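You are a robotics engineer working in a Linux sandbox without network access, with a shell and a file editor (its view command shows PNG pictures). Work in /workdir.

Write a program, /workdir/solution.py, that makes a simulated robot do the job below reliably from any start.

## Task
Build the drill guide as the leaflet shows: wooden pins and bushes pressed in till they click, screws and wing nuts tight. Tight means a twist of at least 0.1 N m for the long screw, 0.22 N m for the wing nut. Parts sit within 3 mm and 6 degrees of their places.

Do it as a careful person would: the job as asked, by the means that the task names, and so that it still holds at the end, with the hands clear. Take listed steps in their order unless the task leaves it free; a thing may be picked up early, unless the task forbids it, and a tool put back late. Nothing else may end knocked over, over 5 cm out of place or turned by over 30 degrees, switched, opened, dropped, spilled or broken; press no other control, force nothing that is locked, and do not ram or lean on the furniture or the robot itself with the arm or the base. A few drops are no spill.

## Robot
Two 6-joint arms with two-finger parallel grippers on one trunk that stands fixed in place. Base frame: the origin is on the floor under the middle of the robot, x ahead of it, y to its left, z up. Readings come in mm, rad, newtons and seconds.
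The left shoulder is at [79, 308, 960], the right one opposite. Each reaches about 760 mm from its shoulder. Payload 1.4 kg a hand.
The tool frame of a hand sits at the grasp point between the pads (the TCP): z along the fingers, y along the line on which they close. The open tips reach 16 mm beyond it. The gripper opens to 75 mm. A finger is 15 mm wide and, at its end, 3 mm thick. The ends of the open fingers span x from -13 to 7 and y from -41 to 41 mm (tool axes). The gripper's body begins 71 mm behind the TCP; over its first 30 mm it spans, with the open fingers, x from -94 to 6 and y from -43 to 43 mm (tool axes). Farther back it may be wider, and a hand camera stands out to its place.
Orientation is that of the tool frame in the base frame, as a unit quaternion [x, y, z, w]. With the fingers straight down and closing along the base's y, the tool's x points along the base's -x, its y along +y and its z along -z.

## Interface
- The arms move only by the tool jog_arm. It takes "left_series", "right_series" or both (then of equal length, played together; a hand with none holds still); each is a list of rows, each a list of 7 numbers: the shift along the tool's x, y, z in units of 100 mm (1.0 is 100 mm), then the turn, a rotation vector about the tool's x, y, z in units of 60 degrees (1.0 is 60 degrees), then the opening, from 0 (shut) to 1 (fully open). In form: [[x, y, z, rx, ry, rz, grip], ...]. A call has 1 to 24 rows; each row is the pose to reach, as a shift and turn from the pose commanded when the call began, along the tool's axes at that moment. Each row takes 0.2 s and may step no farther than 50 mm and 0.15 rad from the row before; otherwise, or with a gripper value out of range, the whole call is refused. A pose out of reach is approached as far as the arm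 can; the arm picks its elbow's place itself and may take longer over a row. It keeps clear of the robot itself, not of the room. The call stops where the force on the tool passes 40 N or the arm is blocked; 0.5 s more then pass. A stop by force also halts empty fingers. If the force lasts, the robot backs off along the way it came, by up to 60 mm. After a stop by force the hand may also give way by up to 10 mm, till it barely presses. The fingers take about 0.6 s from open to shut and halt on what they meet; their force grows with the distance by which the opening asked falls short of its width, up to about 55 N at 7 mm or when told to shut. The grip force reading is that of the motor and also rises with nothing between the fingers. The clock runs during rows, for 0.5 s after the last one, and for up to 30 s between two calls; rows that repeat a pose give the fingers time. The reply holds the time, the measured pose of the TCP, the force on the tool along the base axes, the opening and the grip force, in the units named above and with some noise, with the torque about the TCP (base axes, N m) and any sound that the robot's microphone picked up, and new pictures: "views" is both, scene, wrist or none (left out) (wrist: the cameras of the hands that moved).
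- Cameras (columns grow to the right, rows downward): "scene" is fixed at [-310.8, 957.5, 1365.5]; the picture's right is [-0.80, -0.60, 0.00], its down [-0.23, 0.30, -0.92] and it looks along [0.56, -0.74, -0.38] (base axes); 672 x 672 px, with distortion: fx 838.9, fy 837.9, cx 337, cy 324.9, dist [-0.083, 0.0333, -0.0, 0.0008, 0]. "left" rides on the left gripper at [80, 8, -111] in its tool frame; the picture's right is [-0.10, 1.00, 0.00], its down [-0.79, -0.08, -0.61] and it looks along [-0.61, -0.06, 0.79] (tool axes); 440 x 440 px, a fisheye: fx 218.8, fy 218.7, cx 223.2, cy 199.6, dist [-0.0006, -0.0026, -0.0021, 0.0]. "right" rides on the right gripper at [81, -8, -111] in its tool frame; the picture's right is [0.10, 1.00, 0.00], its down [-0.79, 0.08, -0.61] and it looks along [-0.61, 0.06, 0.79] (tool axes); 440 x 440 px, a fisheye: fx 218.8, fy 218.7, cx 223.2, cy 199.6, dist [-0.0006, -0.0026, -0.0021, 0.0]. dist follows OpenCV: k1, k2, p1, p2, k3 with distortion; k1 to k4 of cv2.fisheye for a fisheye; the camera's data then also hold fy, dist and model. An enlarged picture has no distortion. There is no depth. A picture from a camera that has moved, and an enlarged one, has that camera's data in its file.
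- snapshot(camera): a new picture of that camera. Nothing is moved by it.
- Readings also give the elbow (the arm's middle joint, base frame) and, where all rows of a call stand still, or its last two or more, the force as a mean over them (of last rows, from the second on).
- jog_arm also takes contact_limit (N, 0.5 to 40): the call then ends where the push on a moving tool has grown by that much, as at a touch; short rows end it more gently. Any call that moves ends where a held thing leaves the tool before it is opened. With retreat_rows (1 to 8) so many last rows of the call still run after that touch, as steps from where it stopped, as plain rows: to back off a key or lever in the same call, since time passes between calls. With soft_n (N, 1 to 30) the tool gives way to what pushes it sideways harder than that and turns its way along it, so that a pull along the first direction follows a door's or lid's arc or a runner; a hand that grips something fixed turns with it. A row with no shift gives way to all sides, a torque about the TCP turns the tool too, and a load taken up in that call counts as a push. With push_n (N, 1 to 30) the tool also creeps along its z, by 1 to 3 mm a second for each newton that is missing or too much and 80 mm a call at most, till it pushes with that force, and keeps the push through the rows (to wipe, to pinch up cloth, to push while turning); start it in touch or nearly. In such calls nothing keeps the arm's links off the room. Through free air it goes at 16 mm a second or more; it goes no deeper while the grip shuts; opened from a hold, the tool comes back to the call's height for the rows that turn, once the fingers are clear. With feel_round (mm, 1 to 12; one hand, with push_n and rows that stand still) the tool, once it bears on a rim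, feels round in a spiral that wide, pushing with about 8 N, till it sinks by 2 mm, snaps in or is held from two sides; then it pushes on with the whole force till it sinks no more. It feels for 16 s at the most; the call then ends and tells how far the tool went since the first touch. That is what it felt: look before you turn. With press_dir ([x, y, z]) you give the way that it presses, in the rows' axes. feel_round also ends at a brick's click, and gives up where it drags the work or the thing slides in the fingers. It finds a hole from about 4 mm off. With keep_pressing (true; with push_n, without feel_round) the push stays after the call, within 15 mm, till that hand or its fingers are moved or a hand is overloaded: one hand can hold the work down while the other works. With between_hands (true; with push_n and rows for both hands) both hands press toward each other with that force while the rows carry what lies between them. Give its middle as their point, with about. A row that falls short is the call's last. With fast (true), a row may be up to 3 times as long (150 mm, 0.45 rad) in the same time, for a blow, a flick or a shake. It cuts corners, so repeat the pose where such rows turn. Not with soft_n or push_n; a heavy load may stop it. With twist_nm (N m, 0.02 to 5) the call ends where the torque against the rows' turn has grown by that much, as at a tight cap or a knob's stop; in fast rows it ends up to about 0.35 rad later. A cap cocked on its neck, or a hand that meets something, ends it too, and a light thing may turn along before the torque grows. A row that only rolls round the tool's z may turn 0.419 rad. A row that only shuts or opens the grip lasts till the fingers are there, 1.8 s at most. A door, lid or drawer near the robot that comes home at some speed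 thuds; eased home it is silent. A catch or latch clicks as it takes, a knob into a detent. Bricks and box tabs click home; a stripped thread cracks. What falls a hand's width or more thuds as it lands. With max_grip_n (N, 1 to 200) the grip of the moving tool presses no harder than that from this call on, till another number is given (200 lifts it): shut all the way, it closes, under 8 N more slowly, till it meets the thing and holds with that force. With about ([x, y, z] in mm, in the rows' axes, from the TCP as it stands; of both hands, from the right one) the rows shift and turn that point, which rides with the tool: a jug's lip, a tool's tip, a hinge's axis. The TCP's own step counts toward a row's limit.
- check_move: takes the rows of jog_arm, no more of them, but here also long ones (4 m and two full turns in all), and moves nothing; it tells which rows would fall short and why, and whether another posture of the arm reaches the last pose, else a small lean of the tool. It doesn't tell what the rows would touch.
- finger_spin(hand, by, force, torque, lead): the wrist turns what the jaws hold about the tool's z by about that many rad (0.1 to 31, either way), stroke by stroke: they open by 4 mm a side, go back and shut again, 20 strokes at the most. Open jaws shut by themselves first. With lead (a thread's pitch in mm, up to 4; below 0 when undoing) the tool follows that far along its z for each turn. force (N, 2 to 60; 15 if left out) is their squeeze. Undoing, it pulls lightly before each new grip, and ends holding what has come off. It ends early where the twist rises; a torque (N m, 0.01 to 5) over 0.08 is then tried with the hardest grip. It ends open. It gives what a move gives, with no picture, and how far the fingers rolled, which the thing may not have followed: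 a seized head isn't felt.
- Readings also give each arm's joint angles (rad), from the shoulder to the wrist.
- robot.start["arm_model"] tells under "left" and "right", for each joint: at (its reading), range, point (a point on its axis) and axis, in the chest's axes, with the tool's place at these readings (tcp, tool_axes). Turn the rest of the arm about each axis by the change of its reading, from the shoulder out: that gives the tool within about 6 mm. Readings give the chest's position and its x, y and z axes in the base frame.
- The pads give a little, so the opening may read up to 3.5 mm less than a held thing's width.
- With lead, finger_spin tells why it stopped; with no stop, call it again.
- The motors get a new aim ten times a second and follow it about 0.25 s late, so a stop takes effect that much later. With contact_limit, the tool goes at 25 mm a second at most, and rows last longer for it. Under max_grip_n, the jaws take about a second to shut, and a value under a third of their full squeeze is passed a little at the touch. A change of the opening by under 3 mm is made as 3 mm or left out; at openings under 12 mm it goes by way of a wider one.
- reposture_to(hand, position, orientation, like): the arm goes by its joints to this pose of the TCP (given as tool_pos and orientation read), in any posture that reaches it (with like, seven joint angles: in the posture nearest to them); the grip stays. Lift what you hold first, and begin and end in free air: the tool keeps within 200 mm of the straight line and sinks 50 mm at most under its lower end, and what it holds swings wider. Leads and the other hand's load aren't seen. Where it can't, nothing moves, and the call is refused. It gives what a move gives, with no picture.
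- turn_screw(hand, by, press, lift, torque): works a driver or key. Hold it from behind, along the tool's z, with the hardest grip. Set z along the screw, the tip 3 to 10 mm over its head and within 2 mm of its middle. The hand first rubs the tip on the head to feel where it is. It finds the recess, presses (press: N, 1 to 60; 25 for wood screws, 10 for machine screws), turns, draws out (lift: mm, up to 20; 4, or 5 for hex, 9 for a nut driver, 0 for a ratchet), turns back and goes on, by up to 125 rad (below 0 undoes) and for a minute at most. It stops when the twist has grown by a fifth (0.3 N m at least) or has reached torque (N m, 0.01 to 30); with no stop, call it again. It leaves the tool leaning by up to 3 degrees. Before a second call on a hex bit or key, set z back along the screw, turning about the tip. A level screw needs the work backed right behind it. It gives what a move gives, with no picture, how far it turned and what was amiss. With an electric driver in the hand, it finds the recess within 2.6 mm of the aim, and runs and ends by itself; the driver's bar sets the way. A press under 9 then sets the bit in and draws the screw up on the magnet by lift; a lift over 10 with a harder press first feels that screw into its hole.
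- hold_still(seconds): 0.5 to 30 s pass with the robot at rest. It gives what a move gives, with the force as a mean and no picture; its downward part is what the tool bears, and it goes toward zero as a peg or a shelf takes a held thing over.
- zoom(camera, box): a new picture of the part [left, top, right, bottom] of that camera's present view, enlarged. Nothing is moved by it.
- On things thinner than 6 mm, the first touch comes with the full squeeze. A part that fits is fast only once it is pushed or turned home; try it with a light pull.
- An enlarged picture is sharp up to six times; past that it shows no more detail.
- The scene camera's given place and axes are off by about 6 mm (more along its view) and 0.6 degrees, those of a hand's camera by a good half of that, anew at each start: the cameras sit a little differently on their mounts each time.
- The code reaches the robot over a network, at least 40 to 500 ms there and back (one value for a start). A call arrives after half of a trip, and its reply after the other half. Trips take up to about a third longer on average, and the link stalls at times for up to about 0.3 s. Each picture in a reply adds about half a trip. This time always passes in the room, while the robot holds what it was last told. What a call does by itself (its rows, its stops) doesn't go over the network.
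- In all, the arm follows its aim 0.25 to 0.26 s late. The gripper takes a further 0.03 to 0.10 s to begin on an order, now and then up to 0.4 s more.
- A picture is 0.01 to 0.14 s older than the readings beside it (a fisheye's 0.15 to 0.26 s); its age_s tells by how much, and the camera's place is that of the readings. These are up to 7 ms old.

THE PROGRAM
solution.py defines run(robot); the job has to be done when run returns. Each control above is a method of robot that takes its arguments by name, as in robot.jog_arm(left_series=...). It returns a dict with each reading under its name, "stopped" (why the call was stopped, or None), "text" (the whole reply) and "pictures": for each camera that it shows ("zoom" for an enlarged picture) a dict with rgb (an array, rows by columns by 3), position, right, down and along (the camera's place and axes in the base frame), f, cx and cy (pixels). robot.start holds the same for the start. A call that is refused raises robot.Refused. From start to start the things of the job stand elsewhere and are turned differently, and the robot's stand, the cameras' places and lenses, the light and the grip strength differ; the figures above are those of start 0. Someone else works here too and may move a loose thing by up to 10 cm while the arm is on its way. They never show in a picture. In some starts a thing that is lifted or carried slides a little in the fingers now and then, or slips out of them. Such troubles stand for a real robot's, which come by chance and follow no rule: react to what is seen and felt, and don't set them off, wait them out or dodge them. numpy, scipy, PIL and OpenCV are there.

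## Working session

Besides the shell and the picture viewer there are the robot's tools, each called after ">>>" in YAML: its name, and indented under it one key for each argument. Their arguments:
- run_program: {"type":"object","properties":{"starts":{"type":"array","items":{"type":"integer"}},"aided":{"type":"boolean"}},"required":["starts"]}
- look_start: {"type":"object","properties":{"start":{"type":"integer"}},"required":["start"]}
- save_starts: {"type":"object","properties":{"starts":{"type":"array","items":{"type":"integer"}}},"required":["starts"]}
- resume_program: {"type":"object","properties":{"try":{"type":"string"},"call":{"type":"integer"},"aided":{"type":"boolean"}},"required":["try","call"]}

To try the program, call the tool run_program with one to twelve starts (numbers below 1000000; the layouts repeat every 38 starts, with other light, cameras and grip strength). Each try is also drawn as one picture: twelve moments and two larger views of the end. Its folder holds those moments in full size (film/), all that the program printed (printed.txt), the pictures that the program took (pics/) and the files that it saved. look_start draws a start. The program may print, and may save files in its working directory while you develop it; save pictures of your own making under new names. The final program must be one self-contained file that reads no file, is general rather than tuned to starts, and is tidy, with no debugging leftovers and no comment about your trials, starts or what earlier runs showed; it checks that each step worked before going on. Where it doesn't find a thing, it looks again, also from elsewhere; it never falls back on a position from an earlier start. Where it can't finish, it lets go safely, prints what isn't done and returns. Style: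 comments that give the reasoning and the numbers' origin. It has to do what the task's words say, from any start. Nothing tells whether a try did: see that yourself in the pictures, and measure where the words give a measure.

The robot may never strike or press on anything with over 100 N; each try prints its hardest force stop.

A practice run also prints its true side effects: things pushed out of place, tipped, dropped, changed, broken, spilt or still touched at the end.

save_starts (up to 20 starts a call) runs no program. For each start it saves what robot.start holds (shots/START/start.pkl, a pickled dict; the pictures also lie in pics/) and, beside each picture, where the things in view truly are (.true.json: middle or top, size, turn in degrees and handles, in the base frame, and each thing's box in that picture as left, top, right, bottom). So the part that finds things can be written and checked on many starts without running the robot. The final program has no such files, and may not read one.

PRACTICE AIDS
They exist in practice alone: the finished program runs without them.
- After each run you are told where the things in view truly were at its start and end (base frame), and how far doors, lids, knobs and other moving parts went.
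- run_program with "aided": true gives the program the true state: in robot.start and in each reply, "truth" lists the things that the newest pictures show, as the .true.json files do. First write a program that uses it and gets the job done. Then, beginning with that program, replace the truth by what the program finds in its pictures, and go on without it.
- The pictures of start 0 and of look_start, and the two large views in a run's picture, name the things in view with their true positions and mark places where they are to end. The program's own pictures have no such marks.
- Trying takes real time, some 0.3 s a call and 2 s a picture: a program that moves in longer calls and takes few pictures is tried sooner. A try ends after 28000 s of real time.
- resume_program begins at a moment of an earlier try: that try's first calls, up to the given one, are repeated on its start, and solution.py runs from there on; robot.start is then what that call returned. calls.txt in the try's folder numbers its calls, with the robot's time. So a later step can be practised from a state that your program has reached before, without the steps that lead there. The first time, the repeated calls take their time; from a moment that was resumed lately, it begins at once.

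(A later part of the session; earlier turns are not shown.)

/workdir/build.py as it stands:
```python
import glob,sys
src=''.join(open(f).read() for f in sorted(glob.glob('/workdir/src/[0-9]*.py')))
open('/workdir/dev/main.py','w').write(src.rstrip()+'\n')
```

```bash
cd /workdir; cat src/50_cell.py src/65_grasps.py
```

```text
# ======================================================================================
# Keeping clear of things
# ======================================================================================

def with_margins(*groups):
    """Rows of (x, y, z, margin, side): side tells which finger a point moves with."""
    return np.vstack([np.c_[points, np.full(len(points), margin), np.full(len(points), side)]
                      for points, margin, side in groups])


# The farther from the fingertips, the less exactly a point's place is known.
SHUT = finger_pieces(0)
HAND_SKIN = with_margins((skin(SHUT[0], 3), 0, -1), (skin(SHUT[3], 3), 0, 1),
                         *[(skin(SHUT[i], 7), margin, side) for i, margin, side in ((1, 1.5, -1), (2, 4, -1), (4, 1.5, 1), (5, 4, 1))],
                         *[(skin(piece, 11), 5, 0) for piece in HAND_PIECES + CAMERA_PIECES])
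FINGER_SKIN = HAND_SKIN[HAND_SKIN[:, 4] != 0]
BODY_SKIN = np.vstack([skin(piece, 45) for piece in (HAND_PIECES[0], CAMERA_PIECES[0])])
WRIST_SKIN = with_margins((skin(block((-40, 112), (-38, 38), (-40, 88)), 16), 10, 0))  # on the wrist pitch link


def finger_points(opening):
    return FINGER_SKIN[:, :3] + np.outer(FINGER_SKIN[:, 4], Y * opening / 2)


class Thing:
    """A loose part: what kind it is, where it lies and, once it is built in, its seat."""

    def __init__(self, kind, T):
        self.kind, self.solid, self.pose, self.seat = kind, SOLIDS[kind], T, None
        self.lost = False  # then the pose is only a guess
        self.clicked, self.fast = False, False
        self.failures = 0  # tries that came to nothing since it was last put down elsewhere

    @property
    def middle(self):
        return place(self.pose, self.solid.middle)

    @property
    def pieces(self):
        return [place(self.pose, corners) for corners in self.solid.parts]


class Obstacles:
    """Convex pieces standing on the bench."""

    FIXED = [(faces_of(piece), piece) for piece in SUPPORTS + FURNITURE]

    def __init__(self, things, fixed=True, caution=1.0):
        self.caution = caution
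        self.pieces = self.FIXED * fixed + [(faces @ inverse(thing.pose), place(thing.pose, corners)) for thing in things
                                            for faces, corners in zip(thing.solid.pieces, thing.solid.parts)]
        self.low, self.high = (np.reshape([bound(corners, 0) for _, corners in self.pieces], (-1, 3)) for bound in (np.min, np.max))

    def heights(self):
        """A map of the tops, with a cell for 2 mm, that starts at x = 0 and y = -800."""
        heights = np.zeros((500, 800), np.float32)
        for i in np.argsort(self.high[:, 2]):
            cells = np.int32(self.pieces[i][1][:, 1::-1] / 2 + (400, 0))
            cv2.fillConvexPoly(heights, cv2.convexHull(cells), self.high[i, 2])
        return heights

    def under_body(self, tools):
        """A quick test, for a stack of tool poses, that nothing reaches up to the hand's body."""
        x, y, z = np.moveaxis(tools[:, :3, :3] @ BODY_SKIN.T + tools[:, :3, 3:], 1, 0)
        return (z > self.heights[np.clip(x // 2, 0, 499).astype(int), np.clip(y // 2 + 400, 0, 799).astype(int)] + 3).all(1)

    def clearance(self, points, margins=0.0, enough=12.0):
        """The least room that the points have beyond their margins, counted up to `enough`."""
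        margins = np.broadcast_to(margins, len(points))
        reach = enough + margins.max()
        across = np.ascontiguousarray(points.T)
        low, high = self.low[:, :, None] - reach, self.high[:, :, None] + reach
        for i in np.nonzero(((low[..., 0] < across.max(1)) & (high[..., 0] > across.min(1))).all(1))[0]:
            near, faces = ((across > low[i]) & (across < high[i])).all(0), self.pieces[i][0]
            if near.any():
                enough = min(enough, ((faces[:, :3] @ across[:, near] + faces[:, 3:]).max(0) - margins[near]).min())
        return enough

    def around(self, arm, T, opening, load=None):
        """The room round a hand at T, and round the points (tool frame) of what it carries."""
        points = HAND_SKIN[:, :3] + np.outer(HAND_SKIN[:, 4], Y * opening / 2)
        wrist = shifted(chain(joints_for(shifted(T, -arm.base())))[3], arm.base())
        # With less caution the margins shrink towards a brush of 2 mm, which the soft arm takes with under 1 N.
        room = min(self.clearance(place(frame, rows), self.caution * (margins + 2) - 2)
                   for frame, rows, margins in ((T, points, HAND_SKIN[:, 3]), (wrist, WRIST_SKIN[:, :3], WRIST_SKIN[:, 3])))
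        if T[0, 3] - arm.base()[0] < 345:
            room = min(room, arm.off_body(T) - 3)
        return room if load is None else min(room, self.clearance(place(T, load)))


class Cell:
    """The two arms and all that is known of the bench."""

    def __init__(self, robot):
        latest = dict(robot.start)
        self.left, self.right = self.arms = [Arm(robot, name, latest) for name in ("left", "right")]
        self.things = []
        self.lane = []  # convex pieces: the board's way, which is to be kept free
        self.caution = 1.0  # the share of the margins round the hands that is kept; less where they leave no way

    def all(self, kind):
        return [thing for thing in self.things if thing.kind == kind]

    @property
    def board(self):
        return self.all("board")[0]

    def loose(self):
        """The small parts that are not built in."""
        return [thing for thing in self.things if not thing.seat and thing.kind not in SLABS]

    def on_board(self):
        """The board, what is built onto it and what lies on it."""
        def rides(thing):
            local = place(inverse(self.board.pose), thing.middle)
            return thing.seat or (abs(local[:2]) < self.board.solid.high[:2]).all() and local[2] > 21

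        return [thing for thing in self.things if thing is self.board or rides(thing)]

    def move(self, thing, T):
        """Takes up a new pose of a thing. If it is part of the work, all of the work goes with it."""
        change = T @ inverse(thing.pose)
        for other in self.on_board() if thing is self.board or thing.seat else [thing]:
            other.pose = change @ other.pose

    def obstacles(self, *without):
        held = [arm.held for arm in self.arms]
        return Obstacles([thing for thing in self.things if thing not in held + list(without)], caution=self.caution)

    def other(self, arm):
        return self.right if arm is self.left else self.left

    def home(self, arm):
        """Up and to its own side, where the arm is out of the other one's way."""
        return pose(arm.base() + (215, 40 * arm.side + 35, 20), hand_axes(0, 0))

    def park(self, arm):
        if gap(arm.pose(), self.home(arm))[0] > 25:
            self.travel(arm, self.home(arm), alone=False)

    def route(self, arm, start, goal):
        """Poses from start to goal: up, across by the joints, and down; as low as is free.

        Returns the roomiest way that was tried, and by how much (mm) its room falls short.
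        """
        obstacles = self.obstacles()
        load = arm.held and place(arm.hold, arm.held.solid.skin)

        def room(T):
            return obstacles.around(arm, T, arm.opening, load) if arm.slack(T) > 0 else -50

        def raised(T, height, pull):
            """Far out it has to be drawn in to get up, and close to the robot pushed out."""
            inward = unit((arm.base() - T[:3, 3]) * (1, 1, 0))
            return shifted(T, Z * max(height - T[2, 3], 0) + inward * pull * (1 if T[0, 3] > arm.errors[0] + 380 else -0.6))

        def straight(A, B):
            count = int(np.ceil(gap(A, B)[0] / 15))
            return [blend(A, B, (i + 1) / count) for i in range(count)]

        least = [min(6, room(T) - 0.5) for T in (start, goal)]
        lowest, best = min(start[2, 3], goal[2, 3]), (None, np.inf)
        for rise, pull in sorted(itertools.product((0, 25, 50, 80, 120, 170, 230), (0, 25, 60, 120)), key=sum):
            up, down = (raised(T, lowest + rise, pull) for T in (start, goal))
            a, b = arm.joints(up), arm.joints(down)
            count = int(np.ceil(max(abs(b - a) @ (500, 500, 400, 220, 170, 45) / 45, abs(b - a).sum() / 0.17, 1)))
            across = [arm.true_pose(chain(a + (b - a) * (i + 1) / count)[-1]) for i in range(count)]
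            legs = straight(start, up), across, straight(down, goal)
            needs, lack = (least[0], 6 if count > 2 else min(least), least[1]), 0.0
            for T, need in ((T, need) for leg, need in zip(legs, needs) for T in leg):
                lack = max(lack, need - room(T))
                if lack >= best[1]:
                    break
            else:
                best = [T for leg in legs for T in leg], lack
            if best[1] == 0:
                break
        return best

    def spread(self, arm, opening):
        """Sets the opening for the next move, once the fingers are clear of what lies between and beside them."""
        obstacles = self.obstacles()
        swept = np.vstack([finger_points(width) for width in np.linspace(arm.opening, opening, 5)])
        for _ in range(3):
            if abs(opening - arm.opening) < 3 or obstacles.clearance(place(arm.pose(), swept)) > 5:
                break
            arm.rise(8)
        arm.opening = opening

    def travel(self, arm, goal, opening=None, alone=True):
        if alone:
            self.park(self.other(arm))
        if opening is not None:
            self.spread(arm, opening)
        for _ in range(2):
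            poses, lack = self.route(arm, arm.pose(), goal)
            if lack > 0:
                there, back = self.route(arm, arm.pose(), self.home(arm)), self.route(arm, self.home(arm), goal)
                if max(there[1], back[1]) < lack:
                    poses, lack = there[0] + back[0], max(there[1], back[1])
            stopped = lack > 4 or arm.follow(poses)
            if not stopped:
                return
        arm.barred.append(goal)
        raise NoWay(f"no free way for the {arm.name} hand") if lack > 4 else Trouble(f"the {arm.name} arm was stopped: {stopped}")

    def viewpoint(self, arm, x, y, z, yaw, lean):
        """The asked pose, or one drawn back and leant forward till it is free and in reach.

        All of the hand stays 20 mm over the studs, the tallest of the things that may not be known yet.
        """
        obstacles = self.obstacles()
        for back in range(0, 200, 15):
            inward = unit((arm.base() - (x, y, z)) * (1, 1, 0))
            T = pose((x, y, z + back / 4) + back * inward, hand_axes(yaw, lean + back / 8))
            T = shifted(T, Z * max(MAT + 70 - lowest_of_hand(T[None], 75)[0], 0))
            if arm.slack(T) > 0.08 and obstacles.around(arm, T, 75) >= 12 and not arm.is_barred(T):
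                return T
        return None


# ======================================================================================
# Choosing grasps
# ======================================================================================

# Where the pads take a part: the height on its axis, the axis along which they close, the
# width there, and how much worse that is than the first choice. A grip from end to end
# cannot set a part upright; it serves to fetch one that lies awkwardly. A washer that lies
# flat on the mat gets only the very ends of the pads.
BUSH_GRIPS = [(19, Y, 18, 0), (16.5, Y, 18, 0.2), (5, Y, 11.5, 1), (10.5, Z, 21, 3)]
GRIPS = {
    "pin": [(36, Y, 10, 0), (22, Y, 10, 1), (22, Z, 44, 3)],
    "blue bush": BUSH_GRIPS, "red bush": BUSH_GRIPS,
    "index pin": [(31.5, Y, 20, 0), (17, Y, 12, 2), (20.5, Z, 41, 4)],
    "screw": [(26, Y, 6, 0), (20, Y, 6, 0.4), (39.5, Y, 11, 3), (21, Z, 42, 4)],
    "wing nut": [(16.5, Y, 38.4, 0), (5.75, Z, 11.5, 0)],
    "washer": [(1, Y, 24, 0), (3, Y, 24, 3)],
    "stop block": [(13, Y, 36, 0), (13, X, 49, 0.3)],
    "fence": [(12, X, 30, 0)], "plate": [(7.5, X, 50, 0)],
}
# Where on the pads (x and z of the tool), and how much worse: low parts get only a corner.
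PADS = [(0, 10, 0), (0, 12.5, 0.3), (3, 13.5, 0.6), (-2.5, 13.5, 0.6), (4.3, 15, 1.2), (-3.5, 15, 1.2)]
LEANS = np.r_[-39:-27:3, -27:42:6, 42:57:3, 57, 63]
SKEWS = (-35, -18, 18, 35)  # degrees, for a part that no hand gets at squarely
SPINS = np.array([flat_pose(0, 0, 0, angle) for angle in np.radians(np.arange(0, 360, 15))])


def lean_of(T):
    return np.degrees(np.arctan2(-T[..., 2, 0], -T[..., 2, 2]))


def strain(arm, T):
    """How awkward tool poses (a stack) are; infinite where they are out of reach.

    At a lean of 15 degrees the fingertips are straight under the wrist, which suits pushing
    and turning. Near a joint's limit or a straight elbow the arm settles less exactly.
    """
    slack = arm.slack(T)
    cost = ((lean_of(T) - 15) / 30) ** 2 + np.minimum((T[..., 2, 1] / 0.3) ** 2, 3) + 3 * np.maximum(1 - slack / 0.45, 0) ** 2
    return np.where(np.minimum(slack, arm.slack(pose(25 * Z) @ T)) > 0.04, cost, np.inf)


def fine_strain(arm, T):
    """As strain, for finding a hole: past 28 degrees of lean the camera sees its rim nearly edge on."""
    return 1.5 * strain(arm, T) + np.maximum(lean_of(T) - 28, 0) ** 2 / 40


def turning_strain(arm, T):
    """As fine_strain, for a hand that goes on to turn what it holds clockwise, by half a turn if it can."""
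    later = [T.copy() for _ in range(4)]
    for i, turned in enumerate(later):
        turned[..., :3, :3] = turn(-Z * (i + 1) * np.pi / 4) @ T[..., :3, :3]
    return fine_strain(arm, T) + 2.5 * np.logical_or.accumulate([arm.slack(turned) < 0.08 for turned in later]).sum(0)


def ease(arm, points, measure=strain):
    """The least strain with which an arm gets its fingertips to each point."""
    tools = np.array([pose(axes=hand_axes(yaw, lean)) for yaw in range(-90, 91, 30) for lean in range(5, 56, 10)])
    tools = np.tile(tools, (len(points), 1, 1, 1))
    tools[..., :3, 3] = points[:, None] + 25 * Z
    return np.minimum(measure(arm, tools).min(1), 50)


def cramp(obstacles, arm, T, opening):
    """How tight it is round a hand that comes down to T. Its tips may get close to what is below."""
    if arm.is_barred(T) or obstacles.around(arm, T, opening) < 0.2:
        return np.inf
    room = min(obstacles.around(arm, shifted(T, height * Z), opening) for height in (3, 20))
    return 3 * max(1 - room / 3, 0) ** 2 if room > 0.2 else np.inf


def flips(kind, T):
    """The poses in which a part looks the same as at T, spins of round parts aside."""
    axes = {"stop block": (X, Y, Z), "fence": (Z,), "wing nut": (Z,), "pin": (Y,), "washer": (Y,)}.get(kind, ())
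    return [T] + [T @ swung(np.eye(4), SOLIDS[kind].middle, np.pi * axis) for axis in axes]


def nearest_alike(kind, T, other):
    """Of the poses in which a part looks as at T, the one that is turned least from another."""
    if kind not in ROUND:
        return min(flips(kind, T), key=lambda A: gap(A, other)[1])
    T = max(flips(kind, T), key=lambda A: A[:3, 2] @ other[:3, 2])
    mix = T[:3, :2].T @ other[:3, :2]
    return T @ flat_pose(0, 0, 0, np.arctan2(mix[1, 0] - mix[0, 1], mix[0, 0] + mix[1, 1]))


class Places:
    """The poses in which a part may be put down, each with how much worse it is than the best."""

    def __init__(self, cell, thing, poses, costs=0.0, early=0.0, measure=strain, later=lambda i: 0.0):
        """early: the hand may let go that much (mm) before the part is down.

        later: a further cost of the i-th pose that is too slow to be worked out for all of them.
        """
        self.poses, self.costs, self.later = np.array(poses), np.broadcast_to(costs, len(poses)), functools.cache(later)
        self.obstacles, self.early, self.strain = cell.obstacles(thing), early, measure
        floor = place(self.poses[0], thing.solid.corners)[:, 2].min()
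        self.beside = Obstacles([other for other in cell.things if other is not thing and other.kind not in SLABS
                                 and (not other.seat or other.middle[2] > floor)], False)

    def bounds(self, arm, hold):
        """What each costs with this hold at the least, before the room round the hand is looked at."""
        return self.strain(arm, self.tools(hold)) + self.costs

    def tools(self, hold):
        return pose(Z * self.early) @ self.poses @ inverse(hold)

    def best(self, arm, hold, opening):
        """The cost and the pose of the best one for this hold, or infinity and None."""
        tools, best = self.tools(hold), (np.inf, None)
        order = np.nonzero(lowest_of_hand(tools, 0) > MAT - 2)[0]
        costs = np.full(len(tools), np.inf)
        costs[order] = self.strain(arm, tools[order]) + self.costs[order]
        order = np.argsort(costs)[:min(np.isfinite(costs).sum(), 300)]
        order = (i for i in order[self.obstacles.under_body(tools[order])] if np.isfinite(self.later(i)))
        for i in itertools.islice(order, 20):
            if costs[i] >= best[0]:
                break
            T = tools[i]
            # The fingers may take a part up to 6 mm deeper than planned; their heels then come down on its neighbours.
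            snug = self.beside.clearance(place(shifted(T, -6 * Z), finger_points(opening)), enough=2)
            cost = costs[i] + self.later(i) + cramp(self.obstacles, arm, T, opening) + min(2 - snug, 6)
            best = (cost, self.poses[i]) if cost < best[0] else best
        return best


class Grasp:
    """An arm, the pose of its tool and its opening, and the part's pose in the shut fingers."""

    def __init__(self, arm, T, opening, width, hold, cost):
        self.arm, self.pose, self.opening, self.width, self.hold, self.cost = arm, T, opening, width, hold, cost


def closing_frames(kind, T, axis):
    """The part's like poses whose closing axis is near enough to level, each with that axis."""
    frames = flips(kind, T)
    if kind in ROUND and 15 < tilt_of(T) < 165:  # it is the same at any roll
        frames = [A @ flat_pose(0, 0, 0, np.arctan(A[2, 1] / (A[2, 0] + 1e-9))) for A in frames]
    if kind in ROUND and axis is Y:
        pairs = [(A @ spin, 1) for A in frames for spin in SPINS]
    else:
        pairs = itertools.product(frames, (1, -1))
    return [(A, sign * A[:3, :3] @ axis) for A, sign in pairs if abs(A[2, :3] @ axis) < 0.55]


def candidates(thing, skews):
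    """All grasps of a part: tool poses, the part's poses once gripped, widths and costs.

    A skew is an angle by which the closing fingers turn the part on the mat.
    """
    rows = []
    leant = [(pose(axes=turn(-Y * np.radians(lean))) @ pose((-x, 0, -z)), cost) for lean in LEANS for x, z, cost in PADS]
    for (height, axis, width, cost), skew in itertools.product(GRIPS[thing.kind], skews):
        aligned = swung(thing.pose, place(thing.pose, Z * height), Z * np.radians(skew))
        for A, closing in closing_frames(thing.kind, aligned, axis):
            risk, above = abs(skew) / 8, np.eye(4)
            if thing.kind == "wing nut" and axis is Z:
                above = pose(-5 * Z)  # between the wings there is no room for a finger
            elif thing.kind == "wing nut" and tilt_of(A) > 45:
                # One wing lies on the floor. At half the nut's roll a finger gets there, but it may well roll on.
                closing, risk = unit(closing * (1, 1, 0.5)), risk + 10
            across = unit(np.cross(closing, -Z))
            upright = pose(place(A, Z * height), np.c_[across, closing, np.cross(across, closing)]) @ above
            rows += [(upright @ offset, A, width, cost + worse + risk) for offset, worse in leant]
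    return map(np.array, zip(*rows))


def lowest_of_hand(tools, widths, drop=0.0):
    """The height of the hand's lowest point for each tool pose. Its body may hang `drop` over an edge."""
    fingers = (tools[:, 2, :3] @ np.vstack(SHUT).T).min(1) - abs(tools[:, 2, 1]) * widths / 2
    body = (tools[:, 2, :3] @ np.vstack(HAND_PIECES + CAMERA_PIECES).T).min(1) - 5
    return tools[:, 2, 3] + np.minimum(fingers, body + drop)


def choose_grasp(cell, thing, places, skews=(0,)):
    """The best grasp with which a part can be both taken and put in one of the places, or None."""
    obstacles, itself = cell.obstacles(thing), Obstacles([thing], fixed=False)
    alone = Obstacles([Thing(thing.kind, np.eye(4))], fixed=False)
    tools, parts, widths, costs = candidates(thing, skews)
    floor = floor_at(cell, thing.middle[None], thing)[0]
    costs = np.where((lowest_of_hand(tools, widths, floor - TABLE) > floor) & obstacles.under_body(tools), costs, np.inf)
    # After failures, a changing preference for some heading keeps the same grasp from being tried for ever.
    costs = costs + min(thing.failures, 2) * (1 + tools[:, :2, :2].sum(2) @ circle(0.7, 0, count=5)[2 * thing.failures % 5, :2])
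    priors = np.array([costs + strain(arm, tools) for arm in cell.arms])
    best, least, placing = None, np.inf, {}
    for side, i in zip(*np.unravel_index(np.argsort(priors, None), priors.shape)):
        if priors[side, i] >= least:
            break
        arm, T, width, hold = cell.arms[side], tools[i], widths[i], inverse(tools[i]) @ parts[i]
        key = (side, *np.rint(hold[:3] * (20, 20, 20, 1)).flat)
        if key not in placing and alone.clearance(place(inverse(hold), finger_points(width + 1.5))) < 0.3:
            placing[key] = np.inf
        for extra, worse in ((10, 0), (6, 0.5), (22, 0.5), (34, 1)):
            cost, opening = priors[side, i] + worse, min(width + extra, 75)
            if cost + placing.get(key, 0) < least and itself.clearance(place(T, finger_points(opening))) > 2.4:
                cost += cramp(obstacles, arm, T, opening)
                if cost < least and key not in placing:
                    placing[key] = places.best(arm, hold, width + 6)[0]
                if cost + placing.get(key, 0) < least:
                    least = cost + placing[key]
                    best = Grasp(arm, T, opening, width, hold, least)
    return best
```

```bash
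cd /workdir; cat src/70_handling.py src/88_search.py src/90_job.py
```

```text
# ======================================================================================
# Taking and putting
# ======================================================================================

HOVER = 22.0  # mm over a grasp: the fingers do not hide the part yet
TIP = np.array([2.0, 0, 17])  # in the tool's frame: what touches first at a usual lean
SURE = 0.33  # the bare mat bears a part's edges out to 0.25 at the most
SURE_SLAB = 0.48  # the mat's edge and grain can pass for the long sides of a slab
SLABS = ("board", "fence", "plate")


def slab_fit(solid, T, views, cover=(), reach=3.0, pivot=None):
    return fit(solid, T, views, freedom((3 * X, 3 * Y, 0.4 * Z), (0.02 * Z,)), reach, cover, pivot)


def look_at(cell, arm, thing, least=SURE):
    """Updates a part's pose from close by. False where it is not there."""
    if thing.kind in SLABS:
        view, cover, least = arm.snapshot(), neighbours(cell, thing, thing.middle), SURE_SLAB
        guesses = [thing.pose @ flat_pose(0, 0, 0, yaw) for yaw in np.radians((-3, -1.5, 0, 1.5, 3))]
        T = search(thing.solid, guesses, [view], grid(10, 1.5), cover, most=200)[0]
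        T, support = slab_fit(thing.solid, T, [view], cover)
    elif thing.seat:
        return measure(cell, arm, thing) is not None
    else:
        view = arm.close_up(place(thing.pose, thing.solid.corners), 12)
        T, support = recognise(cell, thing.kind, thing.middle, [view], view_grid(view, thing.middle, 9, 0.8, 0.55), thing)
    note("look", thing.kind, (view, thing.solid, T), support, place(T, thing.solid.middle) - thing.middle, tilt_of(T))
    if support > least:
        cell.move(thing, nearest_alike(thing.kind, T, thing.pose))
    return support > least


def come_down(arm, thing, goal, floor):
    """Lowers the open hand to a grasp, and returns that grasp as it turns out.

    Where a pad has to meet the part very low, or the part is thin, it feels for the floor. If
    that is lower than was thought, the part is that much farther along the ray it was seen on.
    """
    ray = thing.middle - (arm.pose() @ arm.eye())[:3, 3]
    arm.follow(arm.line(shifted(goal, 4 * Z), 6))
    arm.trim(shifted(goal, 4 * Z), up=4.5)
    room = place(goal, finger_points(arm.opening))[:, 2].min() - floor
    low = place(goal, 12 * Z)[2] - abs(goal[2, 1]) * arm.opening - floor < 6.5
    error = lower(arm, goal, room + 6 if low or thing.kind == "washer" else 0, 1.8) - room
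    if arm.bearing() - arm.free < 1.8:
        arm.trim(goal, 1.5, 1.8)
        return goal
    note("floor", error, room)
    goal = shifted(goal, -ray / ray[2] * error * (abs(error) < 6))
    level = arm.pose()[2, 3] - goal[2, 3] + 0.7 if low else max(arm.pose()[2, 3] - goal[2, 3], 0)
    if np.hypot(*(goal - arm.pose())[:2, 3]) > 2 or not low:  # leaning fingers also skid forward as they touch
        arm.relax()
        arm.trim(shifted(goal, level * Z), 1.5, 1.5 if low else 1.0, 3 if low else 5)
        if low:
            lower(arm, shifted(goal, level * Z), 3, 1.8, touching=True)
    return goal


def lower(arm, goal, depth, most, touching=False):
    """Goes down past `goal` by up to `depth`, holding its x and y, till something bears `most` N.

    Returns how far below the goal the tool has come. Unless it may be touching already, its
    first readings tell what force is read with nothing borne.
    """
    readings = [arm.bearing()]
    for _ in range(30):
        if not touching:
            arm.free = np.median(readings[:3])
        miss, load = goal[:3, 3] - arm.pose()[:3, 3], readings[-1] - arm.free
        sunk = miss[2] - FLEX * max(load, 0)
        note("lower", miss, load)
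        if sunk > depth - 0.7 or load > most:
            break
        across = np.clip(miss * (0.7, 0.7, 0), -2, 2)
        # In free air a step of the aim goes straight down; in touch it has to be a straight force.
        stopped = (arm.nudge(push=min(1.5 + load / 3, 0.7 + most - load), wait=1) if load > 1.8
                   else arm.nudge(across - Z * min(depth - sunk + 0.5, 3.0 if sunk < 3 else 5.0), wait=1))
        if stopped:
            raise Trouble(f"the {arm.name} hand was stopped on its way down: {stopped}")
        readings.append(arm.bearing())
    return sunk


def take(cell, thing, grasp):
    """Takes a part with a planned grasp. False where the part turns out to lie otherwise."""
    arm, expected = grasp.arm, thing.pose
    cell.travel(arm, shifted(grasp.pose, HOVER * Z), grasp.opening)
    if not look_at(cell, arm, thing):
        raise Lost(thing, "is not where it was seen")
    goal = thing.pose @ inverse(expected) @ grasp.pose
    if gap(goal, grasp.pose)[0] > 8 or gap(goal, grasp.pose)[1] > 0.12 or np.isinf(cramp(cell.obstacles(thing), arm, shifted(goal, 1.5 * Z), arm.opening)):
        return False
    goal = come_down(arm, thing, goal, floor_at(cell, thing.middle[None], thing)[0])
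    before = arm.pose()
    # Shut in two steps, the fingers do not flick away a part that they have caught badly.
    width = arm.grip(grasp.width - 6)
    if arm.opening and width > grasp.width - 4:
        width = arm.grip(0)
    note("grip", width, grasp.width, (inverse(goal) @ before)[:3, 3], (inverse(before) @ arm.pose())[:3, 3])
    if not grasp.width - 4 < width < grasp.width + 2.5:
        thing.failures += 1
        let_go(cell, arm, grasp.opening)
        if thing.failures % 4 == 3 and not thing.seat:
            raise Lost(thing, "is not felt where it is seen")
        return False
    # The pads centre the part; along and across them it is where the hand came to rest.
    arm.held, arm.hold = thing, pose((inverse(blend(before, arm.pose(), 0.5)) @ goal)[:3, 3] * (1, 0, 1)) @ grasp.hold
    arm.span, arm.taken_from = width, goal @ grasp.hold
    arm.rise(26)
    if thing.seat and arm.bearing() - arm.free < -5:
        arm.follow([before])
        let_go(cell, arm, grasp.opening)
        raise Trouble(f"the {thing.kind} does not come out of its seat")
    thing.seat = None
    return True


def let_go(cell, arm, opening):
    """Opens the fingers and gets clear. If one is under the part, it is first drawn out like a spatula."""
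    arm.relax()
    under = abs(arm.pose()[2, 1]) > 0.7
    thing, arm.held = arm.held, None
    if thing and thing.kind == "screw":  # let go from the full squeeze, its thin shank springs out sideways
        for width, force in ((0, 12), (0, 3), (arm.span + 5.5, 200)):
            arm.grip(width, max_grip_n=force)
    arm.grip(arm.span + 6 if thing and under else opening)
    if thing:
        thing.pose = arm.pose() @ arm.hold
    if under:
        arm.follow([shifted(arm.pose(), unit(arm.pose()[:3, 2] * (1, 1, 0)) * -way) for way in range(4, 25, 4)])
    arm.rise(HOVER - 2)


def put_down(cell, arm, target, opening):
    """Sets the held part down on a level top, by touch. One that has slipped may hang lower than is known."""
    thing = arm.held
    doubt = 14 * thing.lost
    cell.travel(arm, shifted(target @ inverse(arm.hold), (10 + doubt) * Z))
    if not thing.lost:
        look_in_hand(arm, arm.snapshot() if thing.kind in SLABS else arm.close_up(place(arm.pose() @ arm.hold, thing.solid.corners), 12))
    goal = target @ inverse(arm.hold)
    arm.follow(arm.line(shifted(goal, (4 + doubt) * Z), 3))
    lower(arm, goal, 10 + doubt, 2.2 + WEIGHTS.get(thing.kind, 0))
    let_go(cell, arm, opening)
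    if thing.kind in RIGHTS_ITSELF and tilt_of(thing.pose) < 35:
        thing.pose = swung(thing.pose, thing.pose[:3, 3], unit(np.cross(thing.pose[:3, 2], Z)) * np.radians(tilt_of(thing.pose)))
    thing.pose = let_down(cell, thing.kind, thing.pose, thing)


def look_in_hand(arm, view, afresh=True):
    """Updates the hold from a picture, and returns how well that bears it out.

    afresh: the part has been carried, so it may have slid down or turned between the pads.
    """
    solid, T = arm.held.solid, view.tool @ arm.hold
    closing, pad = view.tool[:3, 1], place(view.tool, 11 * Z)
    level = unit(np.cross(closing, Z))
    # Seen end on, a part hardly shows its tilt: fit after fit would let that drift if it were left as free.
    shifts, tilt = ((2 * Z, 2.5 * unit(pad - view.eye)), 0.015) if afresh else ((), 0.004)
    free = freedom((*shifts, 0.6 * level, 0.5 * closing), (tilt * closing, tilt * level, 0.02 * Z))
    guesses = [(T, 0)]
    if afresh:
        # Of the slides between the pads that look alike, the likeliest: 3 mm up or down are as likely as 1.4 mm level.
        upward = unit(np.cross(place(T, solid.middle) - view.eye, closing))
        slide = 3 ** 2 * upward[2] * Z + 1.4 ** 2 * (upward @ level) * level
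        slides = np.array([up * slide / np.sqrt(slide @ upward) + side * closing
                           for up in np.arange(-2.4, 2.5, 0.16) for side in (-1, -0.5, 0, 0.5, 1)])
        guesses += [(search(solid, [swung(T, pad, closing * angle)], [view], slides, most=200)[0], 0.02 + 0.6 * abs(angle))
                    for angle in (0, -0.06, 0.06, -0.13, 0.13)]
    fits = [(*fit(solid, guess, [view], free, 1.2 if afresh else 0.6, pivot=pad), doubt) for guess, doubt in guesses]
    T, support, _ = max(fits, key=lambda result: result[1] - result[2])
    note("in hand", arm.held.kind, (view, solid, T), support, (T - view.tool @ arm.hold)[:3, 3], np.degrees(turn_vector(inverse(arm.hold) @ inverse(view.tool) @ T)))
    if afresh and support < SURE:
        raise Lost(arm.held, "does not sit in the fingers as it was taken")
    arm.hold = inverse(view.tool) @ T
    return support


# ======================================================================================
# Looking for what is missing
# ======================================================================================

def look_from(cell, point, height, swing=0):
    """Brings a hand over a point, if it can the nearer one and turned aside by `swing` degrees. Returns its arm."""
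    arms = sorted(cell.arms, key=lambda arm: np.linalg.norm(point - arm.base()))
    for arm, aside in itertools.product(arms, (0, -45, 45, -90, 90)):
        T = cell.viewpoint(arm, *(point + height * Z), np.degrees(heading(point - arm.base())) + swing + aside, 10)
        if T is not None:
            cell.travel(arm, T, 75)
            return arm
    raise NoWay(f"no camera gets a view of the place {point.round()}")


def views_round(cell, point):
    """Pictures of all within 12 cm of a point. The camera trails the fingers, so they go beyond it."""
    points = [np.clip(point + (x, y, 0), (400, -490, MAT), (600, 400, MAT)) for x, y in ((-10, 0), (40, 75), (110, 0), (40, -75))]
    return [look_from(cell, point, 110).snapshot() for point in points]


def work_shape(cell):
    """The board with the slabs that are built onto it, as one shape."""
    slabs = [thing for thing in cell.things if thing is cell.board or thing.seat and thing.kind in SLABS]
    return Solid.joined([(thing.solid, inverse(cell.board.pose) @ thing.pose) for thing in slabs])


def seek_work(cell, views):
    """Looks for the board at its known place and up to 10 cm from there."""
    board, solid = cell.board, work_shape(cell)
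    held = [(arm.held.solid, arm.pose() @ arm.hold) for arm in cell.arms if arm.held]
    riders = [thing for thing in cell.things if thing.seat and thing.kind not in SLABS]

    def best(guesses):
        fits = [slab_fit(solid, T, views, held + [(thing.solid, T @ inverse(board.pose) @ thing.pose) for thing in riders], 4)
                for T in search(solid, guesses, views, grid(18, 3), held, keep=4, most=120)]
        return max(fits, key=lambda result: result[1])

    T, support = best([board.pose @ flat_pose(0, 0, 0, yaw) for yaw in np.radians((-3, -1.5, 0, 1.5, 3))])
    if support < 0.6:
        far = best([board.pose @ flat_pose(*point, yaw) for point in grid(90, 30) for yaw in np.radians(np.arange(-12, 13, 3))])
        T, support = far if far[1] > support + 0.1 else (T, support)
    note("seek", (views[0], solid, T), support, (T - board.pose)[:3, 3], np.degrees(heading(T[:3, 0])))
    if support > SURE_SLAB:
        cell.move(board, T)


def slab_guesses(cell, slab, views):
    """Poses of a slab, the best borne out first: by its colour or its holes, and where it last was."""
    if slab.kind == "plate":
        found = [[find_pattern(view, dark_spots(view), PLATE_HOLES, top + 12, 9) for view in views] for top in (MAT, MAT + 21)]
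        rough = [commonest([T for T, *_ in filter(None, level)]) for level in found if any(level)]
    else:
        rough = [T for T in [find_slab(views, slab.kind)] if T is not None]
    settled = [settle_slab(work_shape(cell) if slab is cell.board else slab.solid, T, views) for T in rough + [slab.pose]]
    return [T for T, _ in sorted(settled, key=lambda result: -result[1])]


def look_for(cell, thing, views):
    """Moves a thing to where the pictures show one that is not known. Each such place is checked from close by."""
    if thing.kind in SLABS:
        guesses = slab_guesses(cell, thing, views)
    else:
        holders = [pose(point) for point in HOLDERS.get(thing.kind, ()) if np.hypot(*(thing.middle - point)[:2]) < 30]
        guesses = holders + [found.pose for found in find_parts(cell, thing.kind, 4, views, on_slabs=True)]
    for T in guesses:
        cell.move(thing, T)
        # Of many places that are tried, one may well look a little like the part. A pin has little contrast.
        if look_at(cell, look_from(cell, thing.middle, 100 if thing.kind in SLABS else 45), thing, 0.4 if thing.kind == "pin" else 0.55):
            thing.lost = False
            return True
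    return False


def fallen_in(cell, thing):
    """Whether a part that was lost over the seat that is to be filled next is in that seat."""
    for seat in [seat for seat in SEATS if all(other.seat is not seat for other in cell.things)][:1]:
        home, last = cell.board.pose @ seat.local, thing.pose
        if seat.kind == thing.kind and np.hypot(*(thing.middle - home[:3, 3])[:2]) < 20:
            thing.seat, thing.pose = seat, nearest_alike(thing.kind, home, last)
            thing.lost = False
            if measure(cell, look_from(cell, thing.middle, 45), thing) is not None:
                return True
            thing.seat, thing.pose, thing.lost = None, last, True
    return False


def find_again(cell, thing):
    """Looks round a lost thing's last place, then everywhere. A part that is not found is struck off."""
    views = views_round(cell, thing.middle)
    if read_plan(distance_plan(cell.board.pieces), thing.middle) < 40:  # it may be the board that has moved
        seek_work(cell, views)
    if fallen_in(cell, thing):
        return
    if thing is not cell.board:
        cell.things.remove(thing)
    if not (look_for(cell, thing, views) or look_for(cell, thing, tour(cell))):
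        raise Trouble(f"the {thing.kind} is nowhere to be seen")
    if thing is not cell.board:
        cell.things.append(thing)


def next_part(cell, seat):
    """The loose part that is likely to get to a seat most easily. If none is known, one is looked for."""
    things = [thing for thing in cell.all(seat.kind) if not thing.seat]
    if not things:
        things = [Thing(seat.kind, cell.board.pose)]
        if not look_for(cell, things[0], tour(cell)):
            raise Trouble(f"no {seat.kind} is to be seen")
        cell.things += things
    goal = place(cell.board.pose, seat.local[:3, 3])
    return min(things, key=lambda thing: 200 * thing.failures + 2 * min(tilt_of(thing.pose), 90) + np.linalg.norm(thing.middle - goal))


# ======================================================================================
# The job
# ======================================================================================

def take_stock(cell):
    """Calibrates the arms and finds the parts. Pins and washers are first looked for in their holders."""
    cell.things = []
    for arm in cell.arms:
        arm.errors = 0 * arm.errors
        arm.anchor()
    views, fingers = survey(cell)
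    cell.things = [Thing(kind, T) for kind, T in calibrate(cell, views, fingers).items()]
    cell.things += [Thing(kind, pose(point)) for kind, points in HOLDERS.items() for point in points]
    # The plainest first: what is known is left out of the search for the rest.
    for kind in ("stop block", "blue bush", "red bush", "index pin", "wing nut", "screw"):
        cell.things += find_parts(cell, kind, sum(seat.kind == kind for seat in SEATS), views)
    note("stock", -1, [(t.kind, *t.middle.round().tolist(), round(tilt_of(t.pose))) for t in cell.things], cell)


def height_in_seat(cell, thing, arm=None):
    """How high a part stands over its seat. It is looked at from several sides before it counts as lost."""
    for swing in (0, -40, 40) if arm is None else (None, 0, -40, 40):
        if swing is not None:
            arm = look_from(cell, thing.middle, 45, swing)
        height = measure(cell, arm, thing)
        if height is not None:
            return height
    thing.seat = None
    raise Lost(thing, "is not in its seat")


def put_in(cell, thing, seat):
    """Sets a part loosely into a seat. Returns how high it stands there."""
    arm, target = deliver(cell, thing, seat)
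    setting, arm.heard = Setting(cell, arm, seat, target), ""
    if not any(setting.set_in() for _ in range(3)):
        thing.failures += 1
        raise Trouble(f"the {seat.kind} does not go in")
    let_go(cell, arm, arm.width() + 12)
    thing.seat, thing.clicked, thing.failures = seat, "snap" in arm.heard, 0
    thing.pose = nearest_alike(seat.kind, cell.board.pose @ seat.local, thing.pose)
    return height_in_seat(cell, thing, arm)


def build_in(cell, seat):
    """Fills a seat and makes its part fast. Called again after trouble, it goes on where it was."""
    seated = [thing for thing in cell.things if thing.seat is seat]
    thing = seated[0] if seated else next_part(cell, seat)
    height = height_in_seat(cell, thing) if seated else put_in(cell, thing, seat)
    if seat.kind not in SLABS and not thing.clicked and (height > 11 or np.hypot(*(thing.middle - seat.mouth(cell))[:2]) > 2.5):
        note("astray", height, thing.middle - seat.mouth(cell))
        height = put_in(cell, thing, seat)  # it hangs on an edge or stands beside its hole: no push would help
    if seat.kind == "screw":
        done = height < 11 and tighten_screw(cell, thing)
    elif seat.kind == "wing nut":
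        done = tighten_nut(cell, thing)
    elif seat.kind == "pin" or "bush" in seat.kind:
        height = height if thing.clicked else press(cell, thing, min(32 + 7 * thing.failures, 46))
        # A click may have gone unheard: a part that lies flush after three hard pushes is home.
        done = thing.clicked or thing.failures >= 2 and height < 1
    else:
        done = height < 1.5 or press(cell, thing, min(12 + 8 * thing.failures, 28)) < 2.5
    if not done:
        thing.failures += 1
        raise Trouble(f"the {seat.kind} is not home")
    thing.fast, thing.pose = True, nearest_alike(seat.kind, cell.board.pose @ seat.local, thing.pose)


def free_hands(cell):
    """Puts down what the hands hold, and opens them where they are shut on something fixed."""
    for arm in cell.arms:
        thing = arm.held
        if thing and arm.width() < 1.5:
            thing.pose, thing.lost, arm.held = let_down(cell, thing.kind, arm.pose() @ arm.hold, thing), True, None
        if arm.held:
            arm.rise(32)  # it may be in a hole or over a stud
            set_aside(cell, arm)
        elif arm.opening == 0:
            let_go(cell, arm, arm.width() + 12)


def persist(cell, robot, step, *arguments):
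    """Does a step. After trouble the hands are freed, lost things are found, and it is begun anew."""
    cell.caution, cell.left.barred, cell.right.barred = 1.0, [], []
    for _ in range(12):
        try:
            free_hands(cell)
            for thing in [thing for thing in cell.things if thing.lost]:
                find_again(cell, thing)
            step(cell, *arguments)
            return True
        except (Trouble, robot.Refused) as trouble:
            print(f"Trouble: {trouble}")
            note("TROUBLE", trouble)
            if isinstance(trouble, NoWay):
                cell.caution *= 0.6
    return False


def stand_clear(cell):
    for arm in cell.arms:
        cell.park(arm)


def run(robot):
    cell, undone = Cell(robot), list(SEATS)
    if persist(cell, robot, take_stock):
        for seat in SEATS:
            # The board is drawn near before the first step, and again once fence and plate are on it.
            if seat is SEATS[0] or seat is SEATS[4]:
                persist(cell, robot, bring_board)
                cell.lane = []
            if not persist(cell, robot, build_in, seat):
                break
            undone.remove(seat)
            note("DONE", SEATS.index(seat), seat.kind, cell)
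    for thing in cell.things:
        thing.lost = False
    persist(cell, robot, stand_clear)
    print(f"Not done: {', '.join(seat.kind for seat in undone)}." if undone else "The drill guide is built.")
```

```bash
cd /workdir; python build.py; time OMP_NUM_THREADS=1 python /tmp/tip4.py 078_start44 074_start{1,3,6,7,8,9,10,12,13,15,19} 2>&1 | cut -c1-170
```

```text
44 346 0.94 lean -32 tilt 1.3 offset [-4.3  4.4  0. ] hidden below 2.2 16 ......
44 414 0.93 lean -33 tilt 1.3 offset [-3.8  3.8  0. ] hidden below 0.9 13 ......
44 476 0.94 lean -35 tilt 1.2 offset [-3.4  3.4  0. ] hidden below 0.1 14 ......
44 615 0.96 lean -34 tilt 1.1 offset [-3.2  3.2  0. ] hidden below 0.2 12  !  0.2  -0.6 -18.4
44 773 0.96 lean -33 tilt 4.4 offset [ 0.  -3.6  0. ] hidden below 0.4 15 ......
44 840 0.95 lean -34 tilt 4.6 offset [ 0.  -3.2  0. ] hidden below -0.8 22 ......
44 909 0.93 lean -34 tilt 4.2 offset [ 0.  -4.1  0. ] hidden below -0.5 23 ......
44 1003 0.96 lean -32 tilt 4.1 offset [ 0.1 -6.2  0. ] hidden below -0.2 25 . ! 0.6 -0.3 -3.7
t1 332 0.97 lean -40 tilt 6.6 offset [ 0. -0. -0.] hidden below -6.5 18  ! -0.1  -0.6 -12.2
t1 498 0.98 lean -34 tilt 0.1 offset [-1.7  3.   0. ] hidden below 3.0 1  !  0.   -0.5 -16. 
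t3 500 0.98 lean -35 tilt 0.9 offset [ 1.4  5.2 -0. ] hidden below 1.0 16  ! -0.2   0.2 -15.9
t6 333 0.97 lean -37 tilt 0.3 offset [-1.9  1.9  0. ] hidden below 0.5 11  !  0.1   0.1 -18.5
t6 567 0.97 lean -38 tilt 4.4 offset [-0.  -4.7  0. ] hidden below -2.5 36 ......
t6 628 0.97 lean -40 tilt 4.3 offset [-0.  -1.3  0. ] hidden below -3.0 18 . ! -0.4   2.1 -16.4
t7 495 0.97 lean -32 tilt 2.8 offset [-0.  0.  0.] hidden below 0.9 0  ! -0.5  -0.3 -18.9
t7 617 0.92 lean -40 tilt 0.4 offset [-0.1 -0.5  0. ] hidden below -2.2 17 . ! -1.   -0.4 -15.4
t8 894 0.70 lean -40 tilt 2.8 offset [ 0.  -3.7  0. ] hidden below -4.3 30  ! -1.9   0.1 -18.3
t9 574 0.95 lean -36 tilt 0.5 offset [-0.1  0.1  0. ] hidden below -0.7 4  !  0.3  -0.6 -12.6
t9 730 0.94 lean -41 tilt 1.2 offset [-0.  -0.2  0. ] hidden below -3.4 25  ! -1.2  -0.2 -15.7
10 490 0.97 lean -37 tilt 3.5 offset [ 0.1 -0.2 -0. ] hidden below -2.9 9  !  0.    0.  -13.5
10 840 0.96 lean -38 tilt 0.4 offset [-0.2 -0.6  0. ] hidden below 0.2 1 . ! -2.3  -0.4 -16.7
13 566 0.97 lean -38 tilt 0.3 offset [ 0.  2. -0.] hidden below 0.9 7  !  0.7  -0.1 -18. 
13 759 0.94 lean -31 tilt 0.8 offset [-2.4  2.4  0. ] hidden below 2.9 2  ! -0.   -0.1 -16.2
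15 506 0.95 lean -32 tilt 0.8 offset [-5.3  3.3  0. ] hidden below 3.0 9  !  0.1   0.8 -14.7
15 760 0.97 lean -31 tilt 3.6 offset [-0.8  1.5  0. ] hidden below 1.1 2 .. !  0.    1.1 -16.2
19 304 0.89 lean -36 tilt 1.8 offset [-4.4 -4.4  0. ] hidden below -0.4 21 ... ! -0.8   1.7 -17.8
19 476 0.94 lean -31 tilt 0.3 offset [-0.  -5.3  0. ] hidden below 4.8 2  ! -0.4  -0.6 -16.5
real	0m8.810s
user	0m8.362s
sys	0m0.238s
```

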